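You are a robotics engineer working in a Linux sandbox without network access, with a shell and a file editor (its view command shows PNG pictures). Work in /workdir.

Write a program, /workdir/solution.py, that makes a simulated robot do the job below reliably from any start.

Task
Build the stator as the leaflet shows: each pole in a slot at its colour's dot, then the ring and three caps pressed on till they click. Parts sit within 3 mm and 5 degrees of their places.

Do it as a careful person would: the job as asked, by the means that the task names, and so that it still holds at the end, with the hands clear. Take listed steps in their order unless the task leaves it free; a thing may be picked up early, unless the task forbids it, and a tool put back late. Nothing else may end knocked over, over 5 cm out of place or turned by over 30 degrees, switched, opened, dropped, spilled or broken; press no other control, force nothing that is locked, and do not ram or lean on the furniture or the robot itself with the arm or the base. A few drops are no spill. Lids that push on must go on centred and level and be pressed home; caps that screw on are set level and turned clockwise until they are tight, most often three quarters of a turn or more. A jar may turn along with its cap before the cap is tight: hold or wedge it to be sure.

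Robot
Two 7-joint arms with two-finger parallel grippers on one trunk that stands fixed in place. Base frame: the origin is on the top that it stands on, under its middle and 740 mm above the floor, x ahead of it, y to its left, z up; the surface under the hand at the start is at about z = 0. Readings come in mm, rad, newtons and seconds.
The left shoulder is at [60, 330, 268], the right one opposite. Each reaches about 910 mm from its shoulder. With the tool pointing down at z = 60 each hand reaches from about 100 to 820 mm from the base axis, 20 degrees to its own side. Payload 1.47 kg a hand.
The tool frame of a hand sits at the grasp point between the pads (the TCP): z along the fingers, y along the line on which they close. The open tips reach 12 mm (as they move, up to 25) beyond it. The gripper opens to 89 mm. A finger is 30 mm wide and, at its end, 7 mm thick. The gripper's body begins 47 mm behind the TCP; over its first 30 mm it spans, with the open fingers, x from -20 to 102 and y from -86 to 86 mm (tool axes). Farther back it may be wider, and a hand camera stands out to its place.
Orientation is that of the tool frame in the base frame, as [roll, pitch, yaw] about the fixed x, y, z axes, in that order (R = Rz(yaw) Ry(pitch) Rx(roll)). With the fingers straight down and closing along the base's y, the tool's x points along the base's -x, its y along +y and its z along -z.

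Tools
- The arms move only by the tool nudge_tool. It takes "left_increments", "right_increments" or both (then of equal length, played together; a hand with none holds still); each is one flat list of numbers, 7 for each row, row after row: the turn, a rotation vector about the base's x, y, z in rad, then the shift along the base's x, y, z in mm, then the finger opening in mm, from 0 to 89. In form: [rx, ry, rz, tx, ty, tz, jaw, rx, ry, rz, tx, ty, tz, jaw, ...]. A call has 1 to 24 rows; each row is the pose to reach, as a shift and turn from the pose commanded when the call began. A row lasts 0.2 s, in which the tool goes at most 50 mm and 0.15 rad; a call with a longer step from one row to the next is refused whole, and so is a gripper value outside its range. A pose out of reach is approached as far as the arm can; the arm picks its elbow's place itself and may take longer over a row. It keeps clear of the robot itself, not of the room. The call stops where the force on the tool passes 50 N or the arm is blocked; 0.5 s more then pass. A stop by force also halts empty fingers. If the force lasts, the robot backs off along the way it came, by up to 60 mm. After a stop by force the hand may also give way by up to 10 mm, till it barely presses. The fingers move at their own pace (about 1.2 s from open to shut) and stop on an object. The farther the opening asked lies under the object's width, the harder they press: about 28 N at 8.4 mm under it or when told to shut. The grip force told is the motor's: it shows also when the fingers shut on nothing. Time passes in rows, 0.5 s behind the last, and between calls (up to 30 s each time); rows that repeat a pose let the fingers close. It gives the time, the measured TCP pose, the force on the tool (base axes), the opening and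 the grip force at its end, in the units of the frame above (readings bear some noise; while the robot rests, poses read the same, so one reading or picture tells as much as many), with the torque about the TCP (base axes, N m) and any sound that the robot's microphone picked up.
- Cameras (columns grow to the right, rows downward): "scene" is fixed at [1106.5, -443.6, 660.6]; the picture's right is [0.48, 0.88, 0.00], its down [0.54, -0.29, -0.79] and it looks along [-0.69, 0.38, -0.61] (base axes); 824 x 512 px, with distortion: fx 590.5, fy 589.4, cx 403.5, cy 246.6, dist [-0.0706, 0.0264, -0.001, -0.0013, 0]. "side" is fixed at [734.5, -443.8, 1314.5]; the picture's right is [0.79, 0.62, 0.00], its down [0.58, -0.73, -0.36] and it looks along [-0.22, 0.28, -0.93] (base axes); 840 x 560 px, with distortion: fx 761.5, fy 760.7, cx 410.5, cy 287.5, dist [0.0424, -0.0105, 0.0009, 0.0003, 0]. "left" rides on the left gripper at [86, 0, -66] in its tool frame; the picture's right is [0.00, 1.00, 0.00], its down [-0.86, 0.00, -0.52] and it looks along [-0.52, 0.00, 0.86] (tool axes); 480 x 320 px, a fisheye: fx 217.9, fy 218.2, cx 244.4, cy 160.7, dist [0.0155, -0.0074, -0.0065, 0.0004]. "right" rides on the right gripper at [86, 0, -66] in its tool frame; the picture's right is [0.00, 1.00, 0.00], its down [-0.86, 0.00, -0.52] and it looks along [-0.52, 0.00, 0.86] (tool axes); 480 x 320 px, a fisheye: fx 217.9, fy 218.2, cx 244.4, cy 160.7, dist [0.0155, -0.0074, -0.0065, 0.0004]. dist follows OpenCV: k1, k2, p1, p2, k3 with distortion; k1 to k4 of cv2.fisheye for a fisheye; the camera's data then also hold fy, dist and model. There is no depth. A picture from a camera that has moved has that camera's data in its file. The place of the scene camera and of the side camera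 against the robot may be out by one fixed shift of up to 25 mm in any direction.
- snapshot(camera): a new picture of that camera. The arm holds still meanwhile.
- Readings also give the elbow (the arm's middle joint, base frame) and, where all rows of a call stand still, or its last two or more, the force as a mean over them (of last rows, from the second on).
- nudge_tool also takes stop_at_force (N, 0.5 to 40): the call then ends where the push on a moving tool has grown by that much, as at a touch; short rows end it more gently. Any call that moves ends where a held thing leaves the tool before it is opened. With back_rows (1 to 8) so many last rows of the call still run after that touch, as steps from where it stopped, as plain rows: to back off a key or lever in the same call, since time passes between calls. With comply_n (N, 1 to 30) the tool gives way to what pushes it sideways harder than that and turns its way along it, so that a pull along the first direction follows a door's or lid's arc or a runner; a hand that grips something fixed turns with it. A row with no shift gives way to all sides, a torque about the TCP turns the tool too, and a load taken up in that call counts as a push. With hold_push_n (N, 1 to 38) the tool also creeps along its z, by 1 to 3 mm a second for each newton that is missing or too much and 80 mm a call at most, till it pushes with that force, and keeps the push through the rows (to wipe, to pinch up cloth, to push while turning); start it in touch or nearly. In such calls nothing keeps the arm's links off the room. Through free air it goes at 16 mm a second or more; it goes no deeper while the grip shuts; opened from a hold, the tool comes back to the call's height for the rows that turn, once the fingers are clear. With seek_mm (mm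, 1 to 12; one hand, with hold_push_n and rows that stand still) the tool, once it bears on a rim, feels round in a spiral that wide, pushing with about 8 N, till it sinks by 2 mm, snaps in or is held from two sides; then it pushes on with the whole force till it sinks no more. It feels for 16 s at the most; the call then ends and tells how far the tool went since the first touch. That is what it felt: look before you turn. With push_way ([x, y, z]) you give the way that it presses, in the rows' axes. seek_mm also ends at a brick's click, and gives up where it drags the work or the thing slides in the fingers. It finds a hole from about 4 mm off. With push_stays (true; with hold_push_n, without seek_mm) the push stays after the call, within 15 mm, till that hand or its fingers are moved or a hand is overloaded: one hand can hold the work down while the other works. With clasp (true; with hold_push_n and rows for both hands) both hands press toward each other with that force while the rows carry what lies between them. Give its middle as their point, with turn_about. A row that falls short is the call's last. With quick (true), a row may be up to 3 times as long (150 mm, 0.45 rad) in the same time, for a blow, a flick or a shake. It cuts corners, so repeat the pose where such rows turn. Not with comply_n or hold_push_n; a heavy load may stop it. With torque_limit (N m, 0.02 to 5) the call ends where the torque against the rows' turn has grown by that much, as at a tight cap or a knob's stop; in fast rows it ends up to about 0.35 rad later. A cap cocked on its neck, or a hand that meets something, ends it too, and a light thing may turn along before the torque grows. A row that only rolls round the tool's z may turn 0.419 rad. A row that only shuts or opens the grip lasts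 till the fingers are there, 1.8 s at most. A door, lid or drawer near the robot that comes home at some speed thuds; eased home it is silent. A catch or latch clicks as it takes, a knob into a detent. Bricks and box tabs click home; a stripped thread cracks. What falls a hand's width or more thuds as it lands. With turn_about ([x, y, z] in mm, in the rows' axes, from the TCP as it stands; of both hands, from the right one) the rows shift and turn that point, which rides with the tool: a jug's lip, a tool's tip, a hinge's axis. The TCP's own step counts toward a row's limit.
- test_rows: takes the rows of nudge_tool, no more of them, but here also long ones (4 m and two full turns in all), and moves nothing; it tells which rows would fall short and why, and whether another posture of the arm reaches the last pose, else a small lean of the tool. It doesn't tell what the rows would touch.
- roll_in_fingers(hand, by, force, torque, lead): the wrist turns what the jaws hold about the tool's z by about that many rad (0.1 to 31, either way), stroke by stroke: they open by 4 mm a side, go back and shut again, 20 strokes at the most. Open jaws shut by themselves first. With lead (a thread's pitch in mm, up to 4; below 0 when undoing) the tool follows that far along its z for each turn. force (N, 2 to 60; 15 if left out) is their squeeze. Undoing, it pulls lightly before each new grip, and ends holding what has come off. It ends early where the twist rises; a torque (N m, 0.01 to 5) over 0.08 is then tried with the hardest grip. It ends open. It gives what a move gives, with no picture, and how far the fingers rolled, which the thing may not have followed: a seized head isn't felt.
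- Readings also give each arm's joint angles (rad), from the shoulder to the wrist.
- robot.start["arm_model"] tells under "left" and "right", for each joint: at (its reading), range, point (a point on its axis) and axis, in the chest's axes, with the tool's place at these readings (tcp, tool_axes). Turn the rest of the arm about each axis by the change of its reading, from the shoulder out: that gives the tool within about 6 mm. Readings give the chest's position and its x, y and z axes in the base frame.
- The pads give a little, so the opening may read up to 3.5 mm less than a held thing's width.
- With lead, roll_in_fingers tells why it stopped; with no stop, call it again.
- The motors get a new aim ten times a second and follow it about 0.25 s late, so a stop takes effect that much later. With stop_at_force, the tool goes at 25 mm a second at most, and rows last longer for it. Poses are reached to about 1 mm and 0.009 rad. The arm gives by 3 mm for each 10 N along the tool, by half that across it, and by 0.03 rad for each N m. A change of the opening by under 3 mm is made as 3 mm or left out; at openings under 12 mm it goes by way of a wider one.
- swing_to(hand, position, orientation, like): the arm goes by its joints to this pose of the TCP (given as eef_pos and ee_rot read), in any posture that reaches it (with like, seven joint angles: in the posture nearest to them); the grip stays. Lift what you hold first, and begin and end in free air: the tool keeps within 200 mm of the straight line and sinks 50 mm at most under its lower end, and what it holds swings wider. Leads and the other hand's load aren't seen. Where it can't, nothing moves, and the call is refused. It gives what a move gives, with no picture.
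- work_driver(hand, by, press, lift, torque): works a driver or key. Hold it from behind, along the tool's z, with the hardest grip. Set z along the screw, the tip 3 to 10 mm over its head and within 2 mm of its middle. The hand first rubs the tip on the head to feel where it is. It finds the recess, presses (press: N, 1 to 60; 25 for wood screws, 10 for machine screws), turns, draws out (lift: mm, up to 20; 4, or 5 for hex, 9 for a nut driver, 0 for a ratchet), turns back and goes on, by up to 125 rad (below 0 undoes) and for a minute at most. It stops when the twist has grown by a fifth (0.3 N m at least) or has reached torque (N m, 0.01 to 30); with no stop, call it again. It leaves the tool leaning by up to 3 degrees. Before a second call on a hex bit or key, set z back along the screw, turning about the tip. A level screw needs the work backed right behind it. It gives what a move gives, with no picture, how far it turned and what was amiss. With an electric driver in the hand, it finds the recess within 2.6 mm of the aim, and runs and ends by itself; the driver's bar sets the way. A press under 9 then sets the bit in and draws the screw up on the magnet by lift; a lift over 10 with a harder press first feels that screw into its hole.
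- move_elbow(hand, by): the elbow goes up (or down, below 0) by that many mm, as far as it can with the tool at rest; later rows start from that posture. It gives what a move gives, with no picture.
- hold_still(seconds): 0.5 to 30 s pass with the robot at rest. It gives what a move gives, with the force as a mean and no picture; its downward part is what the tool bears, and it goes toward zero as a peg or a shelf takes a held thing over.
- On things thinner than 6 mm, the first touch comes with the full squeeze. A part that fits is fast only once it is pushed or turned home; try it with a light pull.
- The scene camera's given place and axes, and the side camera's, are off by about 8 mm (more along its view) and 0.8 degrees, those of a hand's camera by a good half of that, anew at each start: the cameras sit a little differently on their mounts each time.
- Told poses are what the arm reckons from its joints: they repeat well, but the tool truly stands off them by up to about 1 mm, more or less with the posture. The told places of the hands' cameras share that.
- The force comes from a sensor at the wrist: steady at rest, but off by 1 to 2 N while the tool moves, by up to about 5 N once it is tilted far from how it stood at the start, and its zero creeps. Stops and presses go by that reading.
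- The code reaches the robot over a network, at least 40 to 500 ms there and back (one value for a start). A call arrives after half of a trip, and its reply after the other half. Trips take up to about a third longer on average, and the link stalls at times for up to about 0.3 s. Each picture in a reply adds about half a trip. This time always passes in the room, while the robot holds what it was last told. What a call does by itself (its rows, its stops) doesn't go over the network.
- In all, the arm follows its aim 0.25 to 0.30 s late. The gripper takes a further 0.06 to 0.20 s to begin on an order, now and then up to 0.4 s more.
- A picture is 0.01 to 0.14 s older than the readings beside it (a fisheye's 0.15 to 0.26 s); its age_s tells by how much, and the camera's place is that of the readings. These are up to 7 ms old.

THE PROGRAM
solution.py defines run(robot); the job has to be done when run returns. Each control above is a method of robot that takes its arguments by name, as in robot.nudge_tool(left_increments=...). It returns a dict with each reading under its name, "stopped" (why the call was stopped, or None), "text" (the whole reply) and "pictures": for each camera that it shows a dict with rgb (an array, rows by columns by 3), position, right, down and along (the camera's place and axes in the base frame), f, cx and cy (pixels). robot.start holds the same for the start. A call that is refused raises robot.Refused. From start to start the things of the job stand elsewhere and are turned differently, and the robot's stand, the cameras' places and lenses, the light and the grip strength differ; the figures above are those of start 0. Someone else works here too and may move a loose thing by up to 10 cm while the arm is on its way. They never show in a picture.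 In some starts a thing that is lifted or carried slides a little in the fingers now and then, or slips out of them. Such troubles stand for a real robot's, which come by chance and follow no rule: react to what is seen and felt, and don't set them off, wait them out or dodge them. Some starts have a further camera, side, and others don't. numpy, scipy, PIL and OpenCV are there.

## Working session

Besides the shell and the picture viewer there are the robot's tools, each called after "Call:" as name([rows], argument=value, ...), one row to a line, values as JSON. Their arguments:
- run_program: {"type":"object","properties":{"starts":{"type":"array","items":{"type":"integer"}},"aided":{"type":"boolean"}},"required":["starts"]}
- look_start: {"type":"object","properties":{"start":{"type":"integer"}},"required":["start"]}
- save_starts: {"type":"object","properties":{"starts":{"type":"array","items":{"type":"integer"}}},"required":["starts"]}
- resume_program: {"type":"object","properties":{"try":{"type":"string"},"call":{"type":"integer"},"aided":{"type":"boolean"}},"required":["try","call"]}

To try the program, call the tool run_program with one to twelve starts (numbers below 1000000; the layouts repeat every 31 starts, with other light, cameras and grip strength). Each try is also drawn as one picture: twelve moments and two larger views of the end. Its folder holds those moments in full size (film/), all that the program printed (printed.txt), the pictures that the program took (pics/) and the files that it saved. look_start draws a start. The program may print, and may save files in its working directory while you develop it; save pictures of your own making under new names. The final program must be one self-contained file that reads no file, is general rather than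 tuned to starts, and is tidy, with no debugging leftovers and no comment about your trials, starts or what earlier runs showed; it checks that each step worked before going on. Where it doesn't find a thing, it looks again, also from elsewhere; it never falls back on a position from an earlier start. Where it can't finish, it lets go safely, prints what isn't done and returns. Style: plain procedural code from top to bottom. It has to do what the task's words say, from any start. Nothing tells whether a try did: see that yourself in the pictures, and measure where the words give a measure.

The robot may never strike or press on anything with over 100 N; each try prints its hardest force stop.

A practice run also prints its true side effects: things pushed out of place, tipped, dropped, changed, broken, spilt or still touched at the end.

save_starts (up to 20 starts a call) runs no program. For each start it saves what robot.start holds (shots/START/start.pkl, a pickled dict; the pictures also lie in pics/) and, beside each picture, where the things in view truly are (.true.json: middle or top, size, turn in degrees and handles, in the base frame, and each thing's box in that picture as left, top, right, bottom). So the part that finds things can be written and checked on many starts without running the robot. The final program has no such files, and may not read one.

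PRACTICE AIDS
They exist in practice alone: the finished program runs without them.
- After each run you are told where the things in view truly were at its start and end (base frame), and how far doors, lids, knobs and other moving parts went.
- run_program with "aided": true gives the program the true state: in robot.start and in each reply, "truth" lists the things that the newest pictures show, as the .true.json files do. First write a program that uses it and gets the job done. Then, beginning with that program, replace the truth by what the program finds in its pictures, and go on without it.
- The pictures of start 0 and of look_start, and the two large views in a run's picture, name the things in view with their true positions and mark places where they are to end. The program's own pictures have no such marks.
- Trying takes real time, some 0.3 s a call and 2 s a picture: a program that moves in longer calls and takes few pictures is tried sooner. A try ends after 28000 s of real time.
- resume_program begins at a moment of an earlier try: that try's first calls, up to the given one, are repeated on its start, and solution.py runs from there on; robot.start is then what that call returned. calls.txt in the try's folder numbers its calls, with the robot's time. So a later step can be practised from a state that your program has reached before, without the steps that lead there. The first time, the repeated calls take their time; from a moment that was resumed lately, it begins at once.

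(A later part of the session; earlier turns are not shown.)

Call:
run_program(starts=[3,5,8,13,29,18,4,6,17,19,23,27], aided=true)

```text
start 3: the program ran to its end; ended at 5834 s after 3580 calls; force stops 0; side effects: none; picture: runs/021_start3/film.png
truly, at the start (base frame, mm): stator carrier middle [366.0, 205.0, 32.0], turned 64.0 degrees; red stator pole middle [171.0, 430.0, 19.0], turned -16.0 degrees; yellow stator pole middle [152.0, 88.0, 19.0], turned 25.0 degrees; blue stator pole middle [261.0, 358.0, 19.0], turned -118.0 degrees; red stator pole middle [228.0, 259.0, 19.0], turned 81.0 degrees; yellow stator pole middle [353.0, 444.0, 19.0], turned -109.0 degrees; blue stator pole middle [117.0, 229.0, 19.0], turned -46.0 degrees; red stator pole middle [408.0, 634.0, 19.0], turned -87.0 degrees; yellow stator pole middle [372.0, 351.0, 19.0], turned -77.0 degrees; blue stator pole middle [304.0, 56.0, 19.0], turned 172.0 degrees; connection ring middle [487.0, 539.0, 14.0], turned -91.0 degrees; masking cap middle [255.0, -45.0, 9.0], turned -58.0 degrees; masking cap middle [332.0, -118.0, 9.0], turned 46.0 degrees; masking cap middle [378.0, 38.0, 9.0], turned 23.0 degrees; stator leaflet middle [626.0, 223.0, 133.0], turned -83.0 degrees; blue stator bench bin middle [655.0, -170.0, 50.0], turned -88.0 degrees
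truly, at the end (base frame, mm): stator carrier middle [340.0, 200.0, 32.0], turned 63.0 degrees; red stator pole middle [378.0, 181.0, 31.0], turned -27.0 degrees; yellow stator pole middle [381.0, 209.0, 31.0], turned 12.0 degrees; blue stator pole middle [357.0, 162.0, 31.0], turned -67.0 degrees; red stator pole middle [305.0, 177.0, 31.0], turned -147.0 degrees; yellow stator pole middle [312.0, 230.0, 31.0], turned 133.0 degrees; blue stator pole middle [365.0, 233.0, 31.0], turned 53.0 degrees; red stator pole middle [338.0, 242.0, 31.0], turned 92.0 degrees; yellow stator pole middle [329.0, 160.0, 31.0], turned -105.0 degrees; blue stator pole middle [299.0, 205.0, 31.0], turned 173.0 degrees; connection ring middle [340.0, 200.0, 57.0], turned 63.0 degrees; masking cap middle [255.0, -45.0, 9.0], turned -58.0 degrees; masking cap middle [332.0, -118.0, 9.0], turned 46.0 degrees; masking cap middle [378.0, 38.0, 9.0], turned 23.0 degrees; stator leaflet middle [626.0, 223.0, 133.0], turned -83.0 degrees; blue stator bench bin middle [655.0, -170.0, 50.0], turned -88.0 degrees
calls 3580 pics 796 cpu 771 23 prints; 3577 PRINT Not done, as no attempt with the ring worked: ring, cap, cap, cap.

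start 5: the program ran to its end; ended at 959 s after 610 calls; force stops 0; side effects: none; picture: runs/021_start5/film.png
truly, at the start (base frame, mm): stator carrier middle [281.0, 307.0, 32.0], turned -88.0 degrees; red stator pole middle [146.0, 428.0, 19.0], turned -160.0 degrees; yellow stator pole middle [344.0, 91.0, 19.0], turned 132.0 degrees; blue stator pole middle [333.0, 510.0, 19.0], turned -28.0 degrees; red stator pole middle [455.0, 295.0, 19.0], turned -173.0 degrees; yellow stator pole middle [490.0, 382.0, 19.0], turned 61.0 degrees; blue stator pole middle [290.0, 160.0, 19.0], turned 67.0 degrees; red stator pole middle [196.0, 504.0, 19.0], turned 133.0 degrees; yellow stator pole middle [406.0, 423.0, 19.0], turned -177.0 degrees; blue stator pole middle [385.0, 178.0, 19.0], turned -28.0 degrees; connection ring middle [460.0, 549.0, 14.0], turned 132.0 degrees; masking cap middle [247.0, 72.0, 9.0], turned 17.0 degrees; masking cap middle [420.0, -79.0, 9.0], turned 81.0 degrees; masking cap middle [436.0, 116.0, 9.0], turned -63.0 degrees
truly, at the end (base frame, mm): stator carrier middle [281.0, 307.0, 32.0], turned -88.0 degrees; red stator pole middle [301.0, 344.0, 31.0], turned 62.0 degrees; yellow stator pole middle [322.0, 294.0, 31.0], turned -17.0 degrees; blue stator pole middle [249.0, 333.0, 31.0], turned 142.0 degrees; red stator pole middle [304.0, 272.0, 31.0], turned -56.0 degrees; yellow stator pole middle [273.0, 348.0, 31.0], turned 101.0 degrees; blue stator pole middle [276.0, 266.0, 31.0], turned -97.0 degrees; red stator pole middle [240.0, 306.0, 31.0], turned -178.0 degrees; yellow stator pole middle [250.0, 280.0, 31.0], turned -138.0 degrees; blue stator pole middle [320.0, 323.0, 31.0],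 turned 21.0 degrees; connection ring middle [281.0, 307.0, 57.0], turned -86.0 degrees; masking cap middle [273.0, 290.0, 70.0], turned 26.0 degrees; masking cap middle [271.0, 323.0, 70.0], turned 147.0 degrees; masking cap middle [300.0, 309.0, 70.0], turned 30.0 degrees; stator leaflet middle [643.0, 398.0, 133.0], turned -90.0 degrees
calls 610 pics 102 cpu 105 3 prints;  607 PRINT The stator is built.

start 8: the program ran to its end; ended at 1142 s after 601 calls; force stops 0; side effects: none; picture: runs/021_start8/film.png
truly, at the start (base frame, mm): stator carrier middle [454.0, 45.0, 32.0], turned 120.0 degrees; red stator pole middle [395.0, -206.0, 19.0], turned -151.0 degrees; yellow stator pole middle [693.0, -118.0, 19.0], turned 41.0 degrees; blue stator pole middle [214.0, -22.0, 19.0], turned -56.0 degrees; red stator pole middle [609.0, 14.0, 19.0], turned -75.0 degrees; yellow stator pole middle [286.0, 142.0, 19.0], turned 69.0 degrees; blue stator pole middle [509.0, -101.0, 19.0], turned -29.0 degrees; red stator pole middle [98.0, -6.0, 19.0], turned -180.0 degrees; yellow stator pole middle [299.0, 77.0, 19.0], turned 6.0 degrees; blue stator pole middle [603.0, 122.0, 19.0], turned -91.0 degrees; connection ring middle [150.0, 134.0, 14.0], turned -160.0 degrees; masking cap middle [674.0, 34.0, 9.0], turned -121.0 degrees; masking cap middle [809.0, 95.0, 9.0], turned 74.0 degrees; masking cap middle [734.0, -7.0, 9.0], turned -8.0 degrees; stator leaflet middle [472.0, 321.0, 133.0], turned -7.0 degrees
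truly, at the end (base frame, mm): stator carrier middle [455.0, 45.0, 32.0], turned 120.0 degrees; red stator pole middle [419.0, 66.0, 31.0], turned 150.0 degrees; yellow stator pole middle [481.0, 13.0, 31.0], turned -50.0 degrees; blue stator pole middle [440.0, 84.0, 31.0], turned 110.0 degrees; red stator pole middle [455.0, 3.0, 31.0], turned -89.0 degrees; yellow stator pole middle [469.0, 84.0, 31.0], turned 70.0 degrees; blue stator pole middle [496.0, 38.0, 31.0], turned -10.0 degrees; red stator pole middle [491.0, 66.0, 31.0], turned 30.0 degrees; yellow stator pole middle [414.0, 37.0, 31.0], turned -169.0 degrees; blue stator pole middle [429.0, 13.0, 31.0], turned -130.0 degrees; connection ring middle [455.0, 45.0, 57.0], turned 120.0 degrees; masking cap middle [438.0, 36.0, 70.0], turned -91.0 degrees; masking cap middle [471.0, 35.0, 70.0], turned 100.0 degrees; masking cap middle [455.0, 64.0, 70.0], turned -174.0 degrees; stator leaflet middle [472.0, 321.0, 133.0], turned -7.0 degrees
calls 601 pics 108 cpu 109 2 prints;  599 PRINT The stator is built.

start 13: the program ran to its end; ended at 1040 s after 579 calls; force stops 0; side effects: none; picture: runs/021_start13/film.png
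truly, at the start (base frame, mm): stator carrier middle [459.0, -39.0, 32.0], turned -6.0 degrees; red stator pole middle [322.0, 59.0, 19.0], turned -167.0 degrees; yellow stator pole middle [679.0, -3.0, 19.0], turned -63.0 degrees; blue stator pole middle [257.0, -40.0, 19.0], turned -78.0 degrees; red stator pole middle [617.0, 6.0, 19.0], turned -108.0 degrees; yellow stator pole middle [303.0, 148.0, 19.0], turned -170.0 degrees; blue stator pole middle [655.0, -87.0, 19.0], turned -69.0 degrees; red stator pole middle [101.0, 49.0, 19.0], turned -149.0 degrees; yellow stator pole middle [322.0, -111.0, 19.0], turned 87.0 degrees; blue stator pole middle [641.0, 112.0, 19.0], turned 54.0 degrees; connection ring middle [225.0, 79.0, 14.0], turned -34.0 degrees; masking cap middle [754.0, -116.0, 9.0], turned 23.0 degrees; masking cap middle [754.0, 95.0, 9.0], turned -55.0 degrees; masking cap middle [729.0, 227.0, 9.0], turned 60.0 degrees; stator leaflet middle [437.0, 328.0, 133.0], turned -13.0 degrees
truly, at the end (base frame, mm): stator carrier middle [459.0, -39.0, 32.0], turned -5.0 degrees; red stator pole middle [426.0, -14.0, 31.0], turned 144.0 degrees; yellow stator pole middle [483.0, -74.0, 31.0], turned -56.0 degrees; blue stator pole middle [429.0, -68.0, 31.0], turned -135.0 degrees; red stator pole middle [455.0, -80.0, 31.0], turned -97.0 degrees; yellow stator pole middle [478.0, -1.0, 31.0], turned 64.0 degrees; blue stator pole middle [499.0, -50.0, 31.0], turned -15.0 degrees; red stator pole middle [498.0, -21.0, 31.0], turned 25.0 degrees; yellow stator pole middle [418.0, -41.0, 31.0], turned -177.0 degrees; blue stator pole middle [449.0, 2.0, 31.0], turned 103.0 degrees; connection ring middle [459.0, -39.0, 57.0], turned -5.0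 degrees; masking cap middle [442.0, -46.0, 70.0], turned 103.0 degrees; masking cap middle [461.0, -20.0, 70.0], turned 7.0 degrees; masking cap middle [475.0, -49.0, 70.0], turned 69.0 degrees
calls 579 pics 104 cpu 108 2 prints;  576 PRINT The stator is built.

start 29: the program ran to its end; ended at 1465 s after 721 calls; force stops 0; side effects: none; picture: runs/021_start29/film.png
truly, at the start (base frame, mm): stator carrier middle [236.0, 177.0, 32.0], turned 99.0 degrees; red stator pole middle [247.0, 345.0, 19.0], turned 170.0 degrees; yellow stator pole middle [464.0, 87.0, 19.0], turned -156.0 degrees; blue stator pole middle [236.0, 440.0, 19.0], turned -179.0 degrees; red stator pole middle [383.0, 68.0, 19.0], turned -12.0 degrees; yellow stator pole middle [387.0, 297.0, 19.0], turned -174.0 degrees; blue stator pole middle [227.0, -7.0, 19.0], turned -88.0 degrees; red stator pole middle [183.0, 378.0, 19.0], turned -13.0 degrees; yellow stator pole middle [336.0, 370.0, 19.0], turned 164.0 degrees; blue stator pole middle [488.0, 3.0, 19.0], turned -22.0 degrees; connection ring middle [427.0, 493.0, 14.0], turned 28.0 degrees; masking cap middle [412.0, -11.0, 9.0], turned -164.0 degrees; masking cap middle [346.0, -84.0, 9.0], turned -29.0 degrees; masking cap middle [328.0, -119.0, 9.0], turned -77.0 degrees; stator leaflet middle [615.0, 273.0, 133.0], turned -90.0 degrees; blue stator bench bin middle [705.0, -220.0, 50.0], turned -88.0 degrees
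truly, at the end (base frame, mm): stator carrier middle [236.0, 177.0, 32.0], turned 99.0 degrees; red stator pole middle [221.0, 138.0, 31.0], turned -110.0 degrees; yellow stator pole middle [250.0, 137.0, 31.0], turned -71.0 degrees; blue stator pole middle [237.0, 218.0, 31.0], turned 89.0 degrees; red stator pole middle [277.0, 184.0, 31.0], turned 9.0 degrees; yellow stator pole middle [263.0, 208.0, 31.0], turned 49.0 degrees; blue stator pole middle [271.0, 155.0, 31.0], turned -30.0 degrees; red stator pole middle [209.0, 209.0, 31.0], turned 129.0 degrees; yellow stator pole middle [195.0, 185.0, 31.0], turned 168.0 degrees; blue stator pole middle [200.0, 156.0, 31.0], turned -150.0 degrees; connection ring middle [236.0, 177.0, 57.0], turned 99.0 degrees; masking cap middle [217.0, 174.0, 70.0], turned 65.0 degrees; masking cap middle [248.0, 162.0, 70.0], turned -124.0 degrees; masking cap middle [242.0, 195.0, 70.0], turned 82.0 degrees; stator leaflet middle [617.0, 273.0, 133.0], turned -90.0 degrees
calls 721 pics 123 cpu 149 4 prints;  718 PRINT The stator is built.

start 18: the program ran to its end; ended at 1002 s after 608 calls; force stops 0; side effects: none; picture: runs/021_start18/film.png
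truly, at the start (base frame, mm): stator carrier middle [372.0, -172.0, 32.0], turned -130.0 degrees; red stator pole middle [214.0, -309.0, 19.0], turned 10.0 degrees; yellow stator pole middle [572.0, -234.0, 19.0], turned -99.0 degrees; blue stator pole middle [204.0, -186.0, 19.0], turned 39.0 degrees; red stator pole middle [521.0, -288.0, 19.0], turned -151.0 degrees; yellow stator pole middle [385.0, 20.0, 19.0], turned -94.0 degrees; blue stator pole middle [369.0, -359.0, 19.0], turned -31.0 degrees; red stator pole middle [226.0, -18.0, 19.0], turned -71.0 degrees; yellow stator pole middle [201.0, -103.0, 19.0], turned 47.0 degrees; blue stator pole middle [632.0, -266.0, 19.0], turned 24.0 degrees; connection ring middle [421.0, 91.0, 14.0], turned -133.0 degrees; masking cap middle [608.0, -360.0, 9.0], turned 88.0 degrees; masking cap middle [720.0, -442.0, 9.0], turned 26.0 degrees; masking cap middle [703.0, -376.0, 9.0], turned 104.0 degrees; stator leaflet middle [669.0, -44.0, 133.0], turned -42.0 degrees
truly, at the end (base frame, mm): stator carrier middle [372.0, -172.0, 32.0], turned -131.0 degrees; red stator pole middle [341.0, -145.0, 31.0], turned 139.0 degrees; yellow stator pole middle [392.0, -209.0, 31.0], turned -61.0 degrees; blue stator pole middle [366.0, -131.0, 31.0], turned 99.0 degrees; red stator pole middle [364.0, -214.0, 31.0], turned -101.0 degrees; yellow stator pole middle [330.0, -171.0, 31.0], turned 178.0 degrees; blue stator pole middle [411.0, -187.0, 31.0], turned -21.0 degrees; red stator pole middle [412.0, -159.0, 31.0], turned 19.0 degrees; yellow stator pole middle [394.0, -137.0, 31.0], turned 58.0 degrees; blue stator pole middle [339.0, -198.0, 31.0], turned -143.0 degrees; connection ring middle [372.0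, -172.0, 57.0], turned -131.0 degrees; masking cap middle [375.0, -154.0, 70.0], turned 159.0 degrees; masking cap middle [386.0, -185.0, 70.0], turned -18.0 degrees; masking cap middle [354.0, -178.0, 70.0], turned 170.0 degrees; stator leaflet middle [669.0, -44.0, 133.0], turned -42.0 degrees
calls 608 pics 103 cpu 100 3 prints; 40.2 -330.9  340.7] [0.4, 0.0, 0.1] 0.0 1002.1  ['hardest press of base, trunk or arm so far: 41 N']

start 4: the program ran to its end; ended at 909 s after 518 calls; force stops 0; side effects: none; picture: runs/021_start4/film.png
truly, at the start (base frame, mm): stator carrier middle [383.0, -168.0, 32.0], turned -43.0 degrees; red stator pole middle [207.0, -200.0, 19.0], turned -72.0 degrees; yellow stator pole middle [476.0, -419.0, 19.0], turned -117.0 degrees; blue stator pole middle [149.0, -138.0, 19.0], turned 126.0 degrees; red stator pole middle [545.0, -222.0, 19.0], turned -106.0 degrees; yellow stator pole middle [347.0, 26.0, 19.0], turned 20.0 degrees; blue stator pole middle [433.0, -310.0, 19.0], turned 2.0 degrees; red stator pole middle [108.0, -30.0, 19.0], turned 127.0 degrees; yellow stator pole middle [258.0, -52.0, 19.0], turned -98.0 degrees; blue stator pole middle [497.0, -267.0, 19.0], turned -127.0 degrees; connection ring middle [207.0, 45.0, 14.0], turned -151.0 degrees; masking cap middle [565.0, -370.0, 9.0], turned -65.0 degrees; masking cap middle [679.0, -331.0, 9.0], turned 79.0 degrees; masking cap middle [579.0, -466.0, 9.0], turned -122.0 degrees; stator leaflet middle [585.0, 55.0, 133.0], turned -43.0 degrees
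truly, at the end (base frame, mm): stator carrier middle [383.0, -167.0, 32.0], turned -43.0 degrees; red stator pole middle [355.0, -199.0, 31.0], turned -131.0 degrees; yellow stator pole middle [348.0, -145.0, 31.0], turned 147.0 degrees; blue stator pole middle [342.0, -172.0, 31.0], turned -173.0 degrees; red stator pole middle [424.0, -177.0, 31.0], turned -12.0 degrees; yellow stator pole middle [421.0, -148.0, 31.0], turned 27.0 degrees; blue stator pole middle [400.0, -130.0, 31.0], turned 66.0 degrees; red stator pole middle [371.0, -128.0, 31.0], turned 105.0 degrees; yellow stator pole middle [381.0, -209.0, 31.0], turned -92.0 degrees; blue stator pole middle [408.0, -200.0, 31.0], turned -52.0 degrees; connection ring middle [383.0, -167.0, 57.0], turned -44.0 degrees; masking cap middle [396.0, -154.0, 70.0], turned 80.0 degrees; masking cap middle [388.0, -186.0, 70.0], turned 134.0 degrees; masking cap middle [365.0, -163.0, 70.0], turned -86.0 degrees; stator leaflet middle [585.0, 55.0, 133.0], turned -43.0 degrees
calls 518 pics 95 cpu 88 1 prints;  516 PRINT The stator is built.

start 6: the program ran to its end; ended at 986 s after 591 calls; force stops 0; side effects: none; picture: runs/021_start6/film.png
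truly, at the start (base frame, mm): stator carrier middle [215.0, -39.0, 32.0], turned 71.0 degrees; red stator pole middle [60.0, 70.0, 19.0], turned -171.0 degrees; yellow stator pole middle [212.0, -250.0, 19.0], turned -84.0 degrees; blue stator pole middle [87.0, 153.0, 19.0], turned 116.0 degrees; red stator pole middle [149.0, -259.0, 19.0], turned -46.0 degrees; yellow stator pole middle [188.0, 217.0, 19.0], turned -106.0 degrees; blue stator pole middle [28.0, -135.0, 19.0], turned -56.0 degrees; red stator pole middle [311.0, 308.0, 19.0], turned 169.0 degrees; yellow stator pole middle [158.0, 139.0, 19.0], turned 172.0 degrees; blue stator pole middle [263.0, -176.0, 19.0], turned -92.0 degrees; connection ring middle [299.0, 191.0, 14.0], turned -71.0 degrees; masking cap middle [281.0, -345.0, 9.0], turned -10.0 degrees; masking cap middle [196.0, -340.0, 9.0], turned -127.0 degrees; masking cap middle [297.0, -231.0, 9.0], turned -151.0 degrees; stator leaflet middle [517.0, 89.0, 133.0], turned -79.0 degrees; blue stator bench bin middle [555.0, -420.0, 50.0], turned -88.0 degrees
truly, at the end (base frame, mm): stator carrier middle [214.0, -40.0, 32.0], turned 71.0 degrees; red stator pole middle [182.0, -68.0, 31.0], turned -138.0 degrees; yellow stator pole middle [207.0, -81.0, 31.0], turned -100.0 degrees; blue stator pole middle [172.0, -40.0, 31.0], turned 180.0 degrees; red stator pole middle [206.0, 1.0, 31.0], turned 101.0 degrees; yellow stator pole middle [254.0, -25.0, 31.0], turned 20.0 degrees; blue stator pole middle [235.0, -4.0, 31.0], turned 60.0 degrees; red stator pole middle [253.0, -54.0, 31.0], turned -19.0 degrees; yellow stator pole middle [182.0, -13.0, 31.0], turned 139.0 degrees; blue stator pole middle [235.0, -76.0,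 31.0], turned -59.0 degrees; connection ring middle [214.0, -40.0, 57.0], turned 71.0 degrees; masking cap middle [217.0, -59.0, 70.0], turned 127.0 degrees; masking cap middle [196.0, -34.0, 70.0], turned 92.0 degrees; masking cap middle [228.0, -28.0, 70.0], turned -72.0 degrees; stator leaflet middle [517.0, 89.0, 133.0], turned -79.0 degrees
calls 591 pics 101 cpu 110 1 prints;  589 PRINT The stator is built.

start 17: the program ran to its end; ended at 3929 s after 2017 calls; force stops 0; side effects: none; picture: runs/021_start17/film.png
truly, at the start (base frame, mm): stator carrier middle [344.0, -237.0, 32.0], turned -39.0 degrees; red stator pole middle [179.0, -282.0, 19.0], turned -61.0 degrees; yellow stator pole middle [528.0, -367.0, 19.0], turned -146.0 degrees; blue stator pole middle [217.0, -11.0, 19.0], turned -100.0 degrees; red stator pole middle [534.0, -264.0, 19.0], turned 64.0 degrees; yellow stator pole middle [488.0, -129.0, 19.0], turned -169.0 degrees; blue stator pole middle [449.0, -395.0, 19.0], turned -142.0 degrees; red stator pole middle [121.0, -26.0, 19.0], turned 68.0 degrees; yellow stator pole middle [263.0, -73.0, 19.0], turned -9.0 degrees; blue stator pole middle [693.0, -270.0, 19.0], turned -81.0 degrees; connection ring middle [367.0, 12.0, 14.0], turned 28.0 degrees; masking cap middle [478.0, -292.0, 9.0], turned -80.0 degrees; masking cap middle [754.0, -424.0, 9.0], turned -86.0 degrees; masking cap middle [639.0, -254.0, 9.0], turned -121.0 degrees; stator leaflet middle [658.0, -12.0, 133.0], turned -44.0 degrees
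truly, at the end (base frame, mm): stator carrier middle [342.0, -236.0, 32.0], turned -39.0 degrees; red stator pole middle [315.0, -269.0, 31.0], turned -130.0 degrees; yellow stator pole middle [343.0, -278.0, 31.0], turned -86.0 degrees; blue stator pole middle [355.0, -197.0, 31.0], turned 70.0 degrees; red stator pole middle [383.0, -243.0, 31.0], turned -9.0 degrees; yellow stator pole middle [306.0, -216.0, 31.0], turned 151.0 degrees; blue stator pole middle [378.0, -277.0, 30.0], turned -48.0 degrees; red stator pole middle [327.0, -197.0, 31.0], turned 110.0 degrees; yellow stator pole middle [378.0, -215.0, 31.0], turned 30.0 degrees; blue stator pole middle [301.0, -244.0, 31.0], turned -169.0 degrees; connection ring middle [367.0, 12.0, 14.0], turned 28.0 degrees; masking cap middle [478.0, -292.0, 9.0], turned -80.0 degrees; masking cap middle [754.0, -424.0, 9.0], turned -86.0 degrees; masking cap middle [619.0, -232.0, 9.0], turned -138.0 degrees; blue stator bench bin middle [937.0, -223.0, 50.0], turned -43.0 degrees; yellow stator bench bin middle [1054.0, -339.0, 50.0], turned -48.0 degrees
calls 2017 pics 523 cpu 924 37 prints; 2017 PRINT Not done, as no attempt with the blue pole worked: blue pole, ring, cap, cap, cap.

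start 19: the program ran to its end; ended at 857 s after 513 calls; force stops 0; side effects: none; picture: runs/021_start19/film.png
truly, at the start (base frame, mm): stator carrier middle [381.0, -195.0, 32.0], turned -30.0 degrees; red stator pole middle [202.0, -329.0, 19.0], turned -142.0 degrees; yellow stator pole middle [582.0, -340.0, 19.0], turned -12.0 degrees; blue stator pole middle [202.0, -203.0, 19.0], turned 159.0 degrees; red stator pole middle [467.0, -314.0, 19.0], turned -135.0 degrees; yellow stator pole middle [321.0, -31.0, 19.0], turned 14.0 degrees; blue stator pole middle [324.0, -355.0, 19.0], turned -111.0 degrees; red stator pole middle [195.0, -64.0, 19.0], turned -141.0 degrees; yellow stator pole middle [252.0, -89.0, 19.0], turned -57.0 degrees; blue stator pole middle [550.0, -115.0, 19.0], turned -48.0 degrees; connection ring middle [135.0, 15.0, 14.0], turned 47.0 degrees; masking cap middle [442.0, -425.0, 9.0], turned 137.0 degrees; masking cap middle [610.0, -528.0, 9.0], turned -24.0 degrees; masking cap middle [597.0, -239.0, 9.0], turned -64.0 degrees; stator leaflet middle [625.0, 29.0, 133.0], turned -45.0 degrees
truly, at the end (base frame, mm): stator carrier middle [381.0, -195.0, 32.0], turned -30.0 degrees; red stator pole middle [361.0, -159.0, 31.0], turned 119.0 degrees; yellow stator pole middle [343.0, -180.0, 31.0], turned 159.0 degrees; blue stator pole middle [389.0, -154.0, 31.0], turned 80.0 degrees; red stator pole middle [361.0, -231.0, 31.0], turned -120.0 degrees; yellow stator pole middle [414.0, -168.0, 31.0], turned 39.0 degrees; blue stator pole middle [343.0, -209.0, 31.0], turned -160.0 degrees; red stator pole middle [424.0, -195.0, 31.0], turned 0.0 degrees; yellow stator pole middle [389.0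, -236.0, 31.0], turned -81.0 degrees; blue stator pole middle [413.0, -221.0, 31.0], turned -39.0 degrees; connection ring middle [381.0, -195.0, 57.0], turned -29.0 degrees; masking cap middle [362.0, -195.0, 70.0], turned 127.0 degrees; masking cap middle [391.0, -211.0, 70.0], turned 150.0 degrees; masking cap middle [391.0, -178.0, 70.0], turned 49.0 degrees; stator leaflet middle [625.0, 29.0, 133.0], turned -45.0 degrees
calls 513 pics 95 cpu 84 1 prints;  511 PRINT The stator is built.

start 23: the program ran to its end; ended at 1418 s after 908 calls; force stops 0; side effects: pressed on stator bench with the arm or base; picture: runs/021_start23/film.png
truly, at the start (base frame, mm): stator carrier middle [500.0, -80.0, 32.0], turned 0.0 degrees; red stator pole middle [312.0, -186.0, 19.0], turned 68.0 degrees; yellow stator pole middle [745.0, -131.0, 19.0], turned -112.0 degrees; blue stator pole middle [320.0, -113.0, 19.0], turned -69.0 degrees; red stator pole middle [636.0, -85.0, 19.0], turned -111.0 degrees; yellow stator pole middle [378.0, 54.0, 19.0], turned 100.0 degrees; blue stator pole middle [625.0, -222.0, 19.0], turned -31.0 degrees; red stator pole middle [175.0, -91.0, 19.0], turned 67.0 degrees; yellow stator pole middle [474.0, 38.0, 19.0], turned -8.0 degrees; blue stator pole middle [648.0, -6.0, 19.0], turned -102.0 degrees; connection ring middle [209.0, 27.0, 14.0], turned 131.0 degrees; masking cap middle [643.0, -167.0, 9.0], turned 107.0 degrees; masking cap middle [874.0, 29.0, 9.0], turned -10.0 degrees; masking cap middle [639.0, 42.0, 9.0], turned -133.0 degrees; stator leaflet middle [611.0, 209.0, 133.0], turned 6.0 degrees
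truly, at the end (base frame, mm): stator carrier middle [500.0, -80.0, 32.0], turned 0.0 degrees; red stator pole middle [465.0, -59.0, 31.0], turned 150.0 degrees; yellow stator pole middle [527.0, -112.0, 31.0], turned -50.0 degrees; blue stator pole middle [542.0, -87.0, 31.0], turned -10.0 degrees; red stator pole middle [501.0, -122.0, 31.0], turned -90.0 degrees; yellow stator pole middle [459.0, -87.0, 31.0], turned -171.0 degrees; blue stator pole middle [486.0, -41.0, 31.0], turned 109.0 degrees; red stator pole middle [537.0, -59.0, 31.0], turned 30.0 degrees; yellow stator pole middle [515.0, -41.0, 31.0], turned 70.0 degrees; blue stator pole middle [474.0, -112.0, 31.0], turned -130.0 degrees; connection ring middle [500.0, -80.0, 57.0], turned 1.0 degrees; masking cap middle [484.0, -90.0, 70.0], turned 51.0 degrees; masking cap middle [874.0, 29.0, 9.0], turned -10.0 degrees; masking cap middle [517.0, -89.0, 70.0], turned 23.0 degrees; stator leaflet middle [611.0, 209.0, 133.0], turned 6.0 degrees
calls 908 pics 157 cpu 202 25 prints;  908 PRINT Not done, as no attempt with the cap worked: cap.

start 27: the program ran to its end; ended at 1660 s after 970 calls; force stops 0; side effects: pressed on stator bench with the arm or base; picture: runs/021_start27/film.png
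truly, at the start (base frame, mm): stator carrier middle [555.0, -55.0, 32.0], turned 90.0 degrees; red stator pole middle [453.0, -180.0, 19.0], turned 124.0 degrees; yellow stator pole middle [712.0, 65.0, 19.0], turned -173.0 degrees; blue stator pole middle [362.0, -108.0, 19.0], turned 17.0 degrees; red stator pole middle [577.0, 79.0, 19.0], turned -62.0 degrees; yellow stator pole middle [335.0, 26.0, 19.0], turned 89.0 degrees; blue stator pole middle [682.0, -20.0, 19.0], turned 128.0 degrees; red stator pole middle [187.0, 30.0, 19.0], turned -127.0 degrees; yellow stator pole middle [500.0, 83.0, 19.0], turned -85.0 degrees; blue stator pole middle [733.0, 151.0, 19.0], turned -169.0 degrees; connection ring middle [290.0, 117.0, 14.0], turned 102.0 degrees; masking cap middle [798.0, 102.0, 9.0], turned 155.0 degrees; masking cap middle [862.0, 43.0, 9.0], turned -71.0 degrees; masking cap middle [899.0, 115.0, 9.0], turned -166.0 degrees; stator leaflet middle [590.0, 307.0, 133.0], turned -3.0 degrees
truly, at the end (base frame, mm): stator carrier middle [555.0, -54.0, 32.0], turned 90.0 degrees; red stator pole middle [534.0, -18.0, 31.0], turned 120.0 degrees; yellow stator pole middle [562.0, -95.0, 31.0], turned -79.0 degrees; blue stator pole middle [588.0, -81.0, 31.0], turned -39.0 degrees; red stator pole middle [534.0, -91.0, 31.0], turned -120.0 degrees; yellow stator pole middle [587.0, -27.0, 31.0], turned 40.0 degrees; blue stator pole middle [516.0, -69.0, 31.0], turned -160.0 degrees; red stator pole middle [597.0, -54.0, 31.0], turned 1.0 degrees; yellow stator pole middle [516.0, -40.0, 31.0], turned 161.0 degrees; blue stator pole middle [562.0, -14.0, 31.0], turned 81.0 degrees; connection ring middle [555.0, -54.0, 57.0], turned 90.0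 degrees; masking cap middle [536.0, -54.0, 70.0], turned 125.0 degrees; masking cap middle [816.0, 239.0, 9.0], turned 114.0 degrees; masking cap middle [564.0, -71.0, 70.0], turned 84.0 degrees; stator leaflet middle [590.0, 307.0, 133.0], turned -3.0 degrees
calls 966 pics 188 cpu 280 25 prints;  966 PRINT Not done, as no attempt with the cap worked: cap.
```

```bash
cd /workdir; ls; wc -l src/*.py; ls runs | tail -15; cat dev/build.sh
```

```text
dev
pics
runs
shots
solution.py
src
start0
view
   68 src/10_head.py
   58 src/20_camera.py
   75 src/25_parts.py
   48 src/30_arm.py
   89 src/40_room.py
  312 src/50_motion.py
  242 src/60_vision.py
  162 src/70_carrier.py
  293 src/80_handling.py
   82 src/85_strays.py
  247 src/90_job.py
 1676 total
018_start8
019_start18
020_start8
021_start13
021_start17
021_start18
021_start19
021_start23
021_start27
021_start29
021_start3
021_start4
021_start5
021_start6
021_start8
#!/bin/bash
cd /workdir; python - "$@" <<'P'
import sys,glob
parts=[open(f).read().strip('\n') for f in sorted(glob.glob('src/*.py'))]
s='\n\n\n'.join(parts)+'\n'
for f in sys.argv[1:]: s+=open(f).read()
compile(s,'solution.py','exec');open('solution.py','w').write(s);print(len(s.split('\n')),'lines')
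P
```

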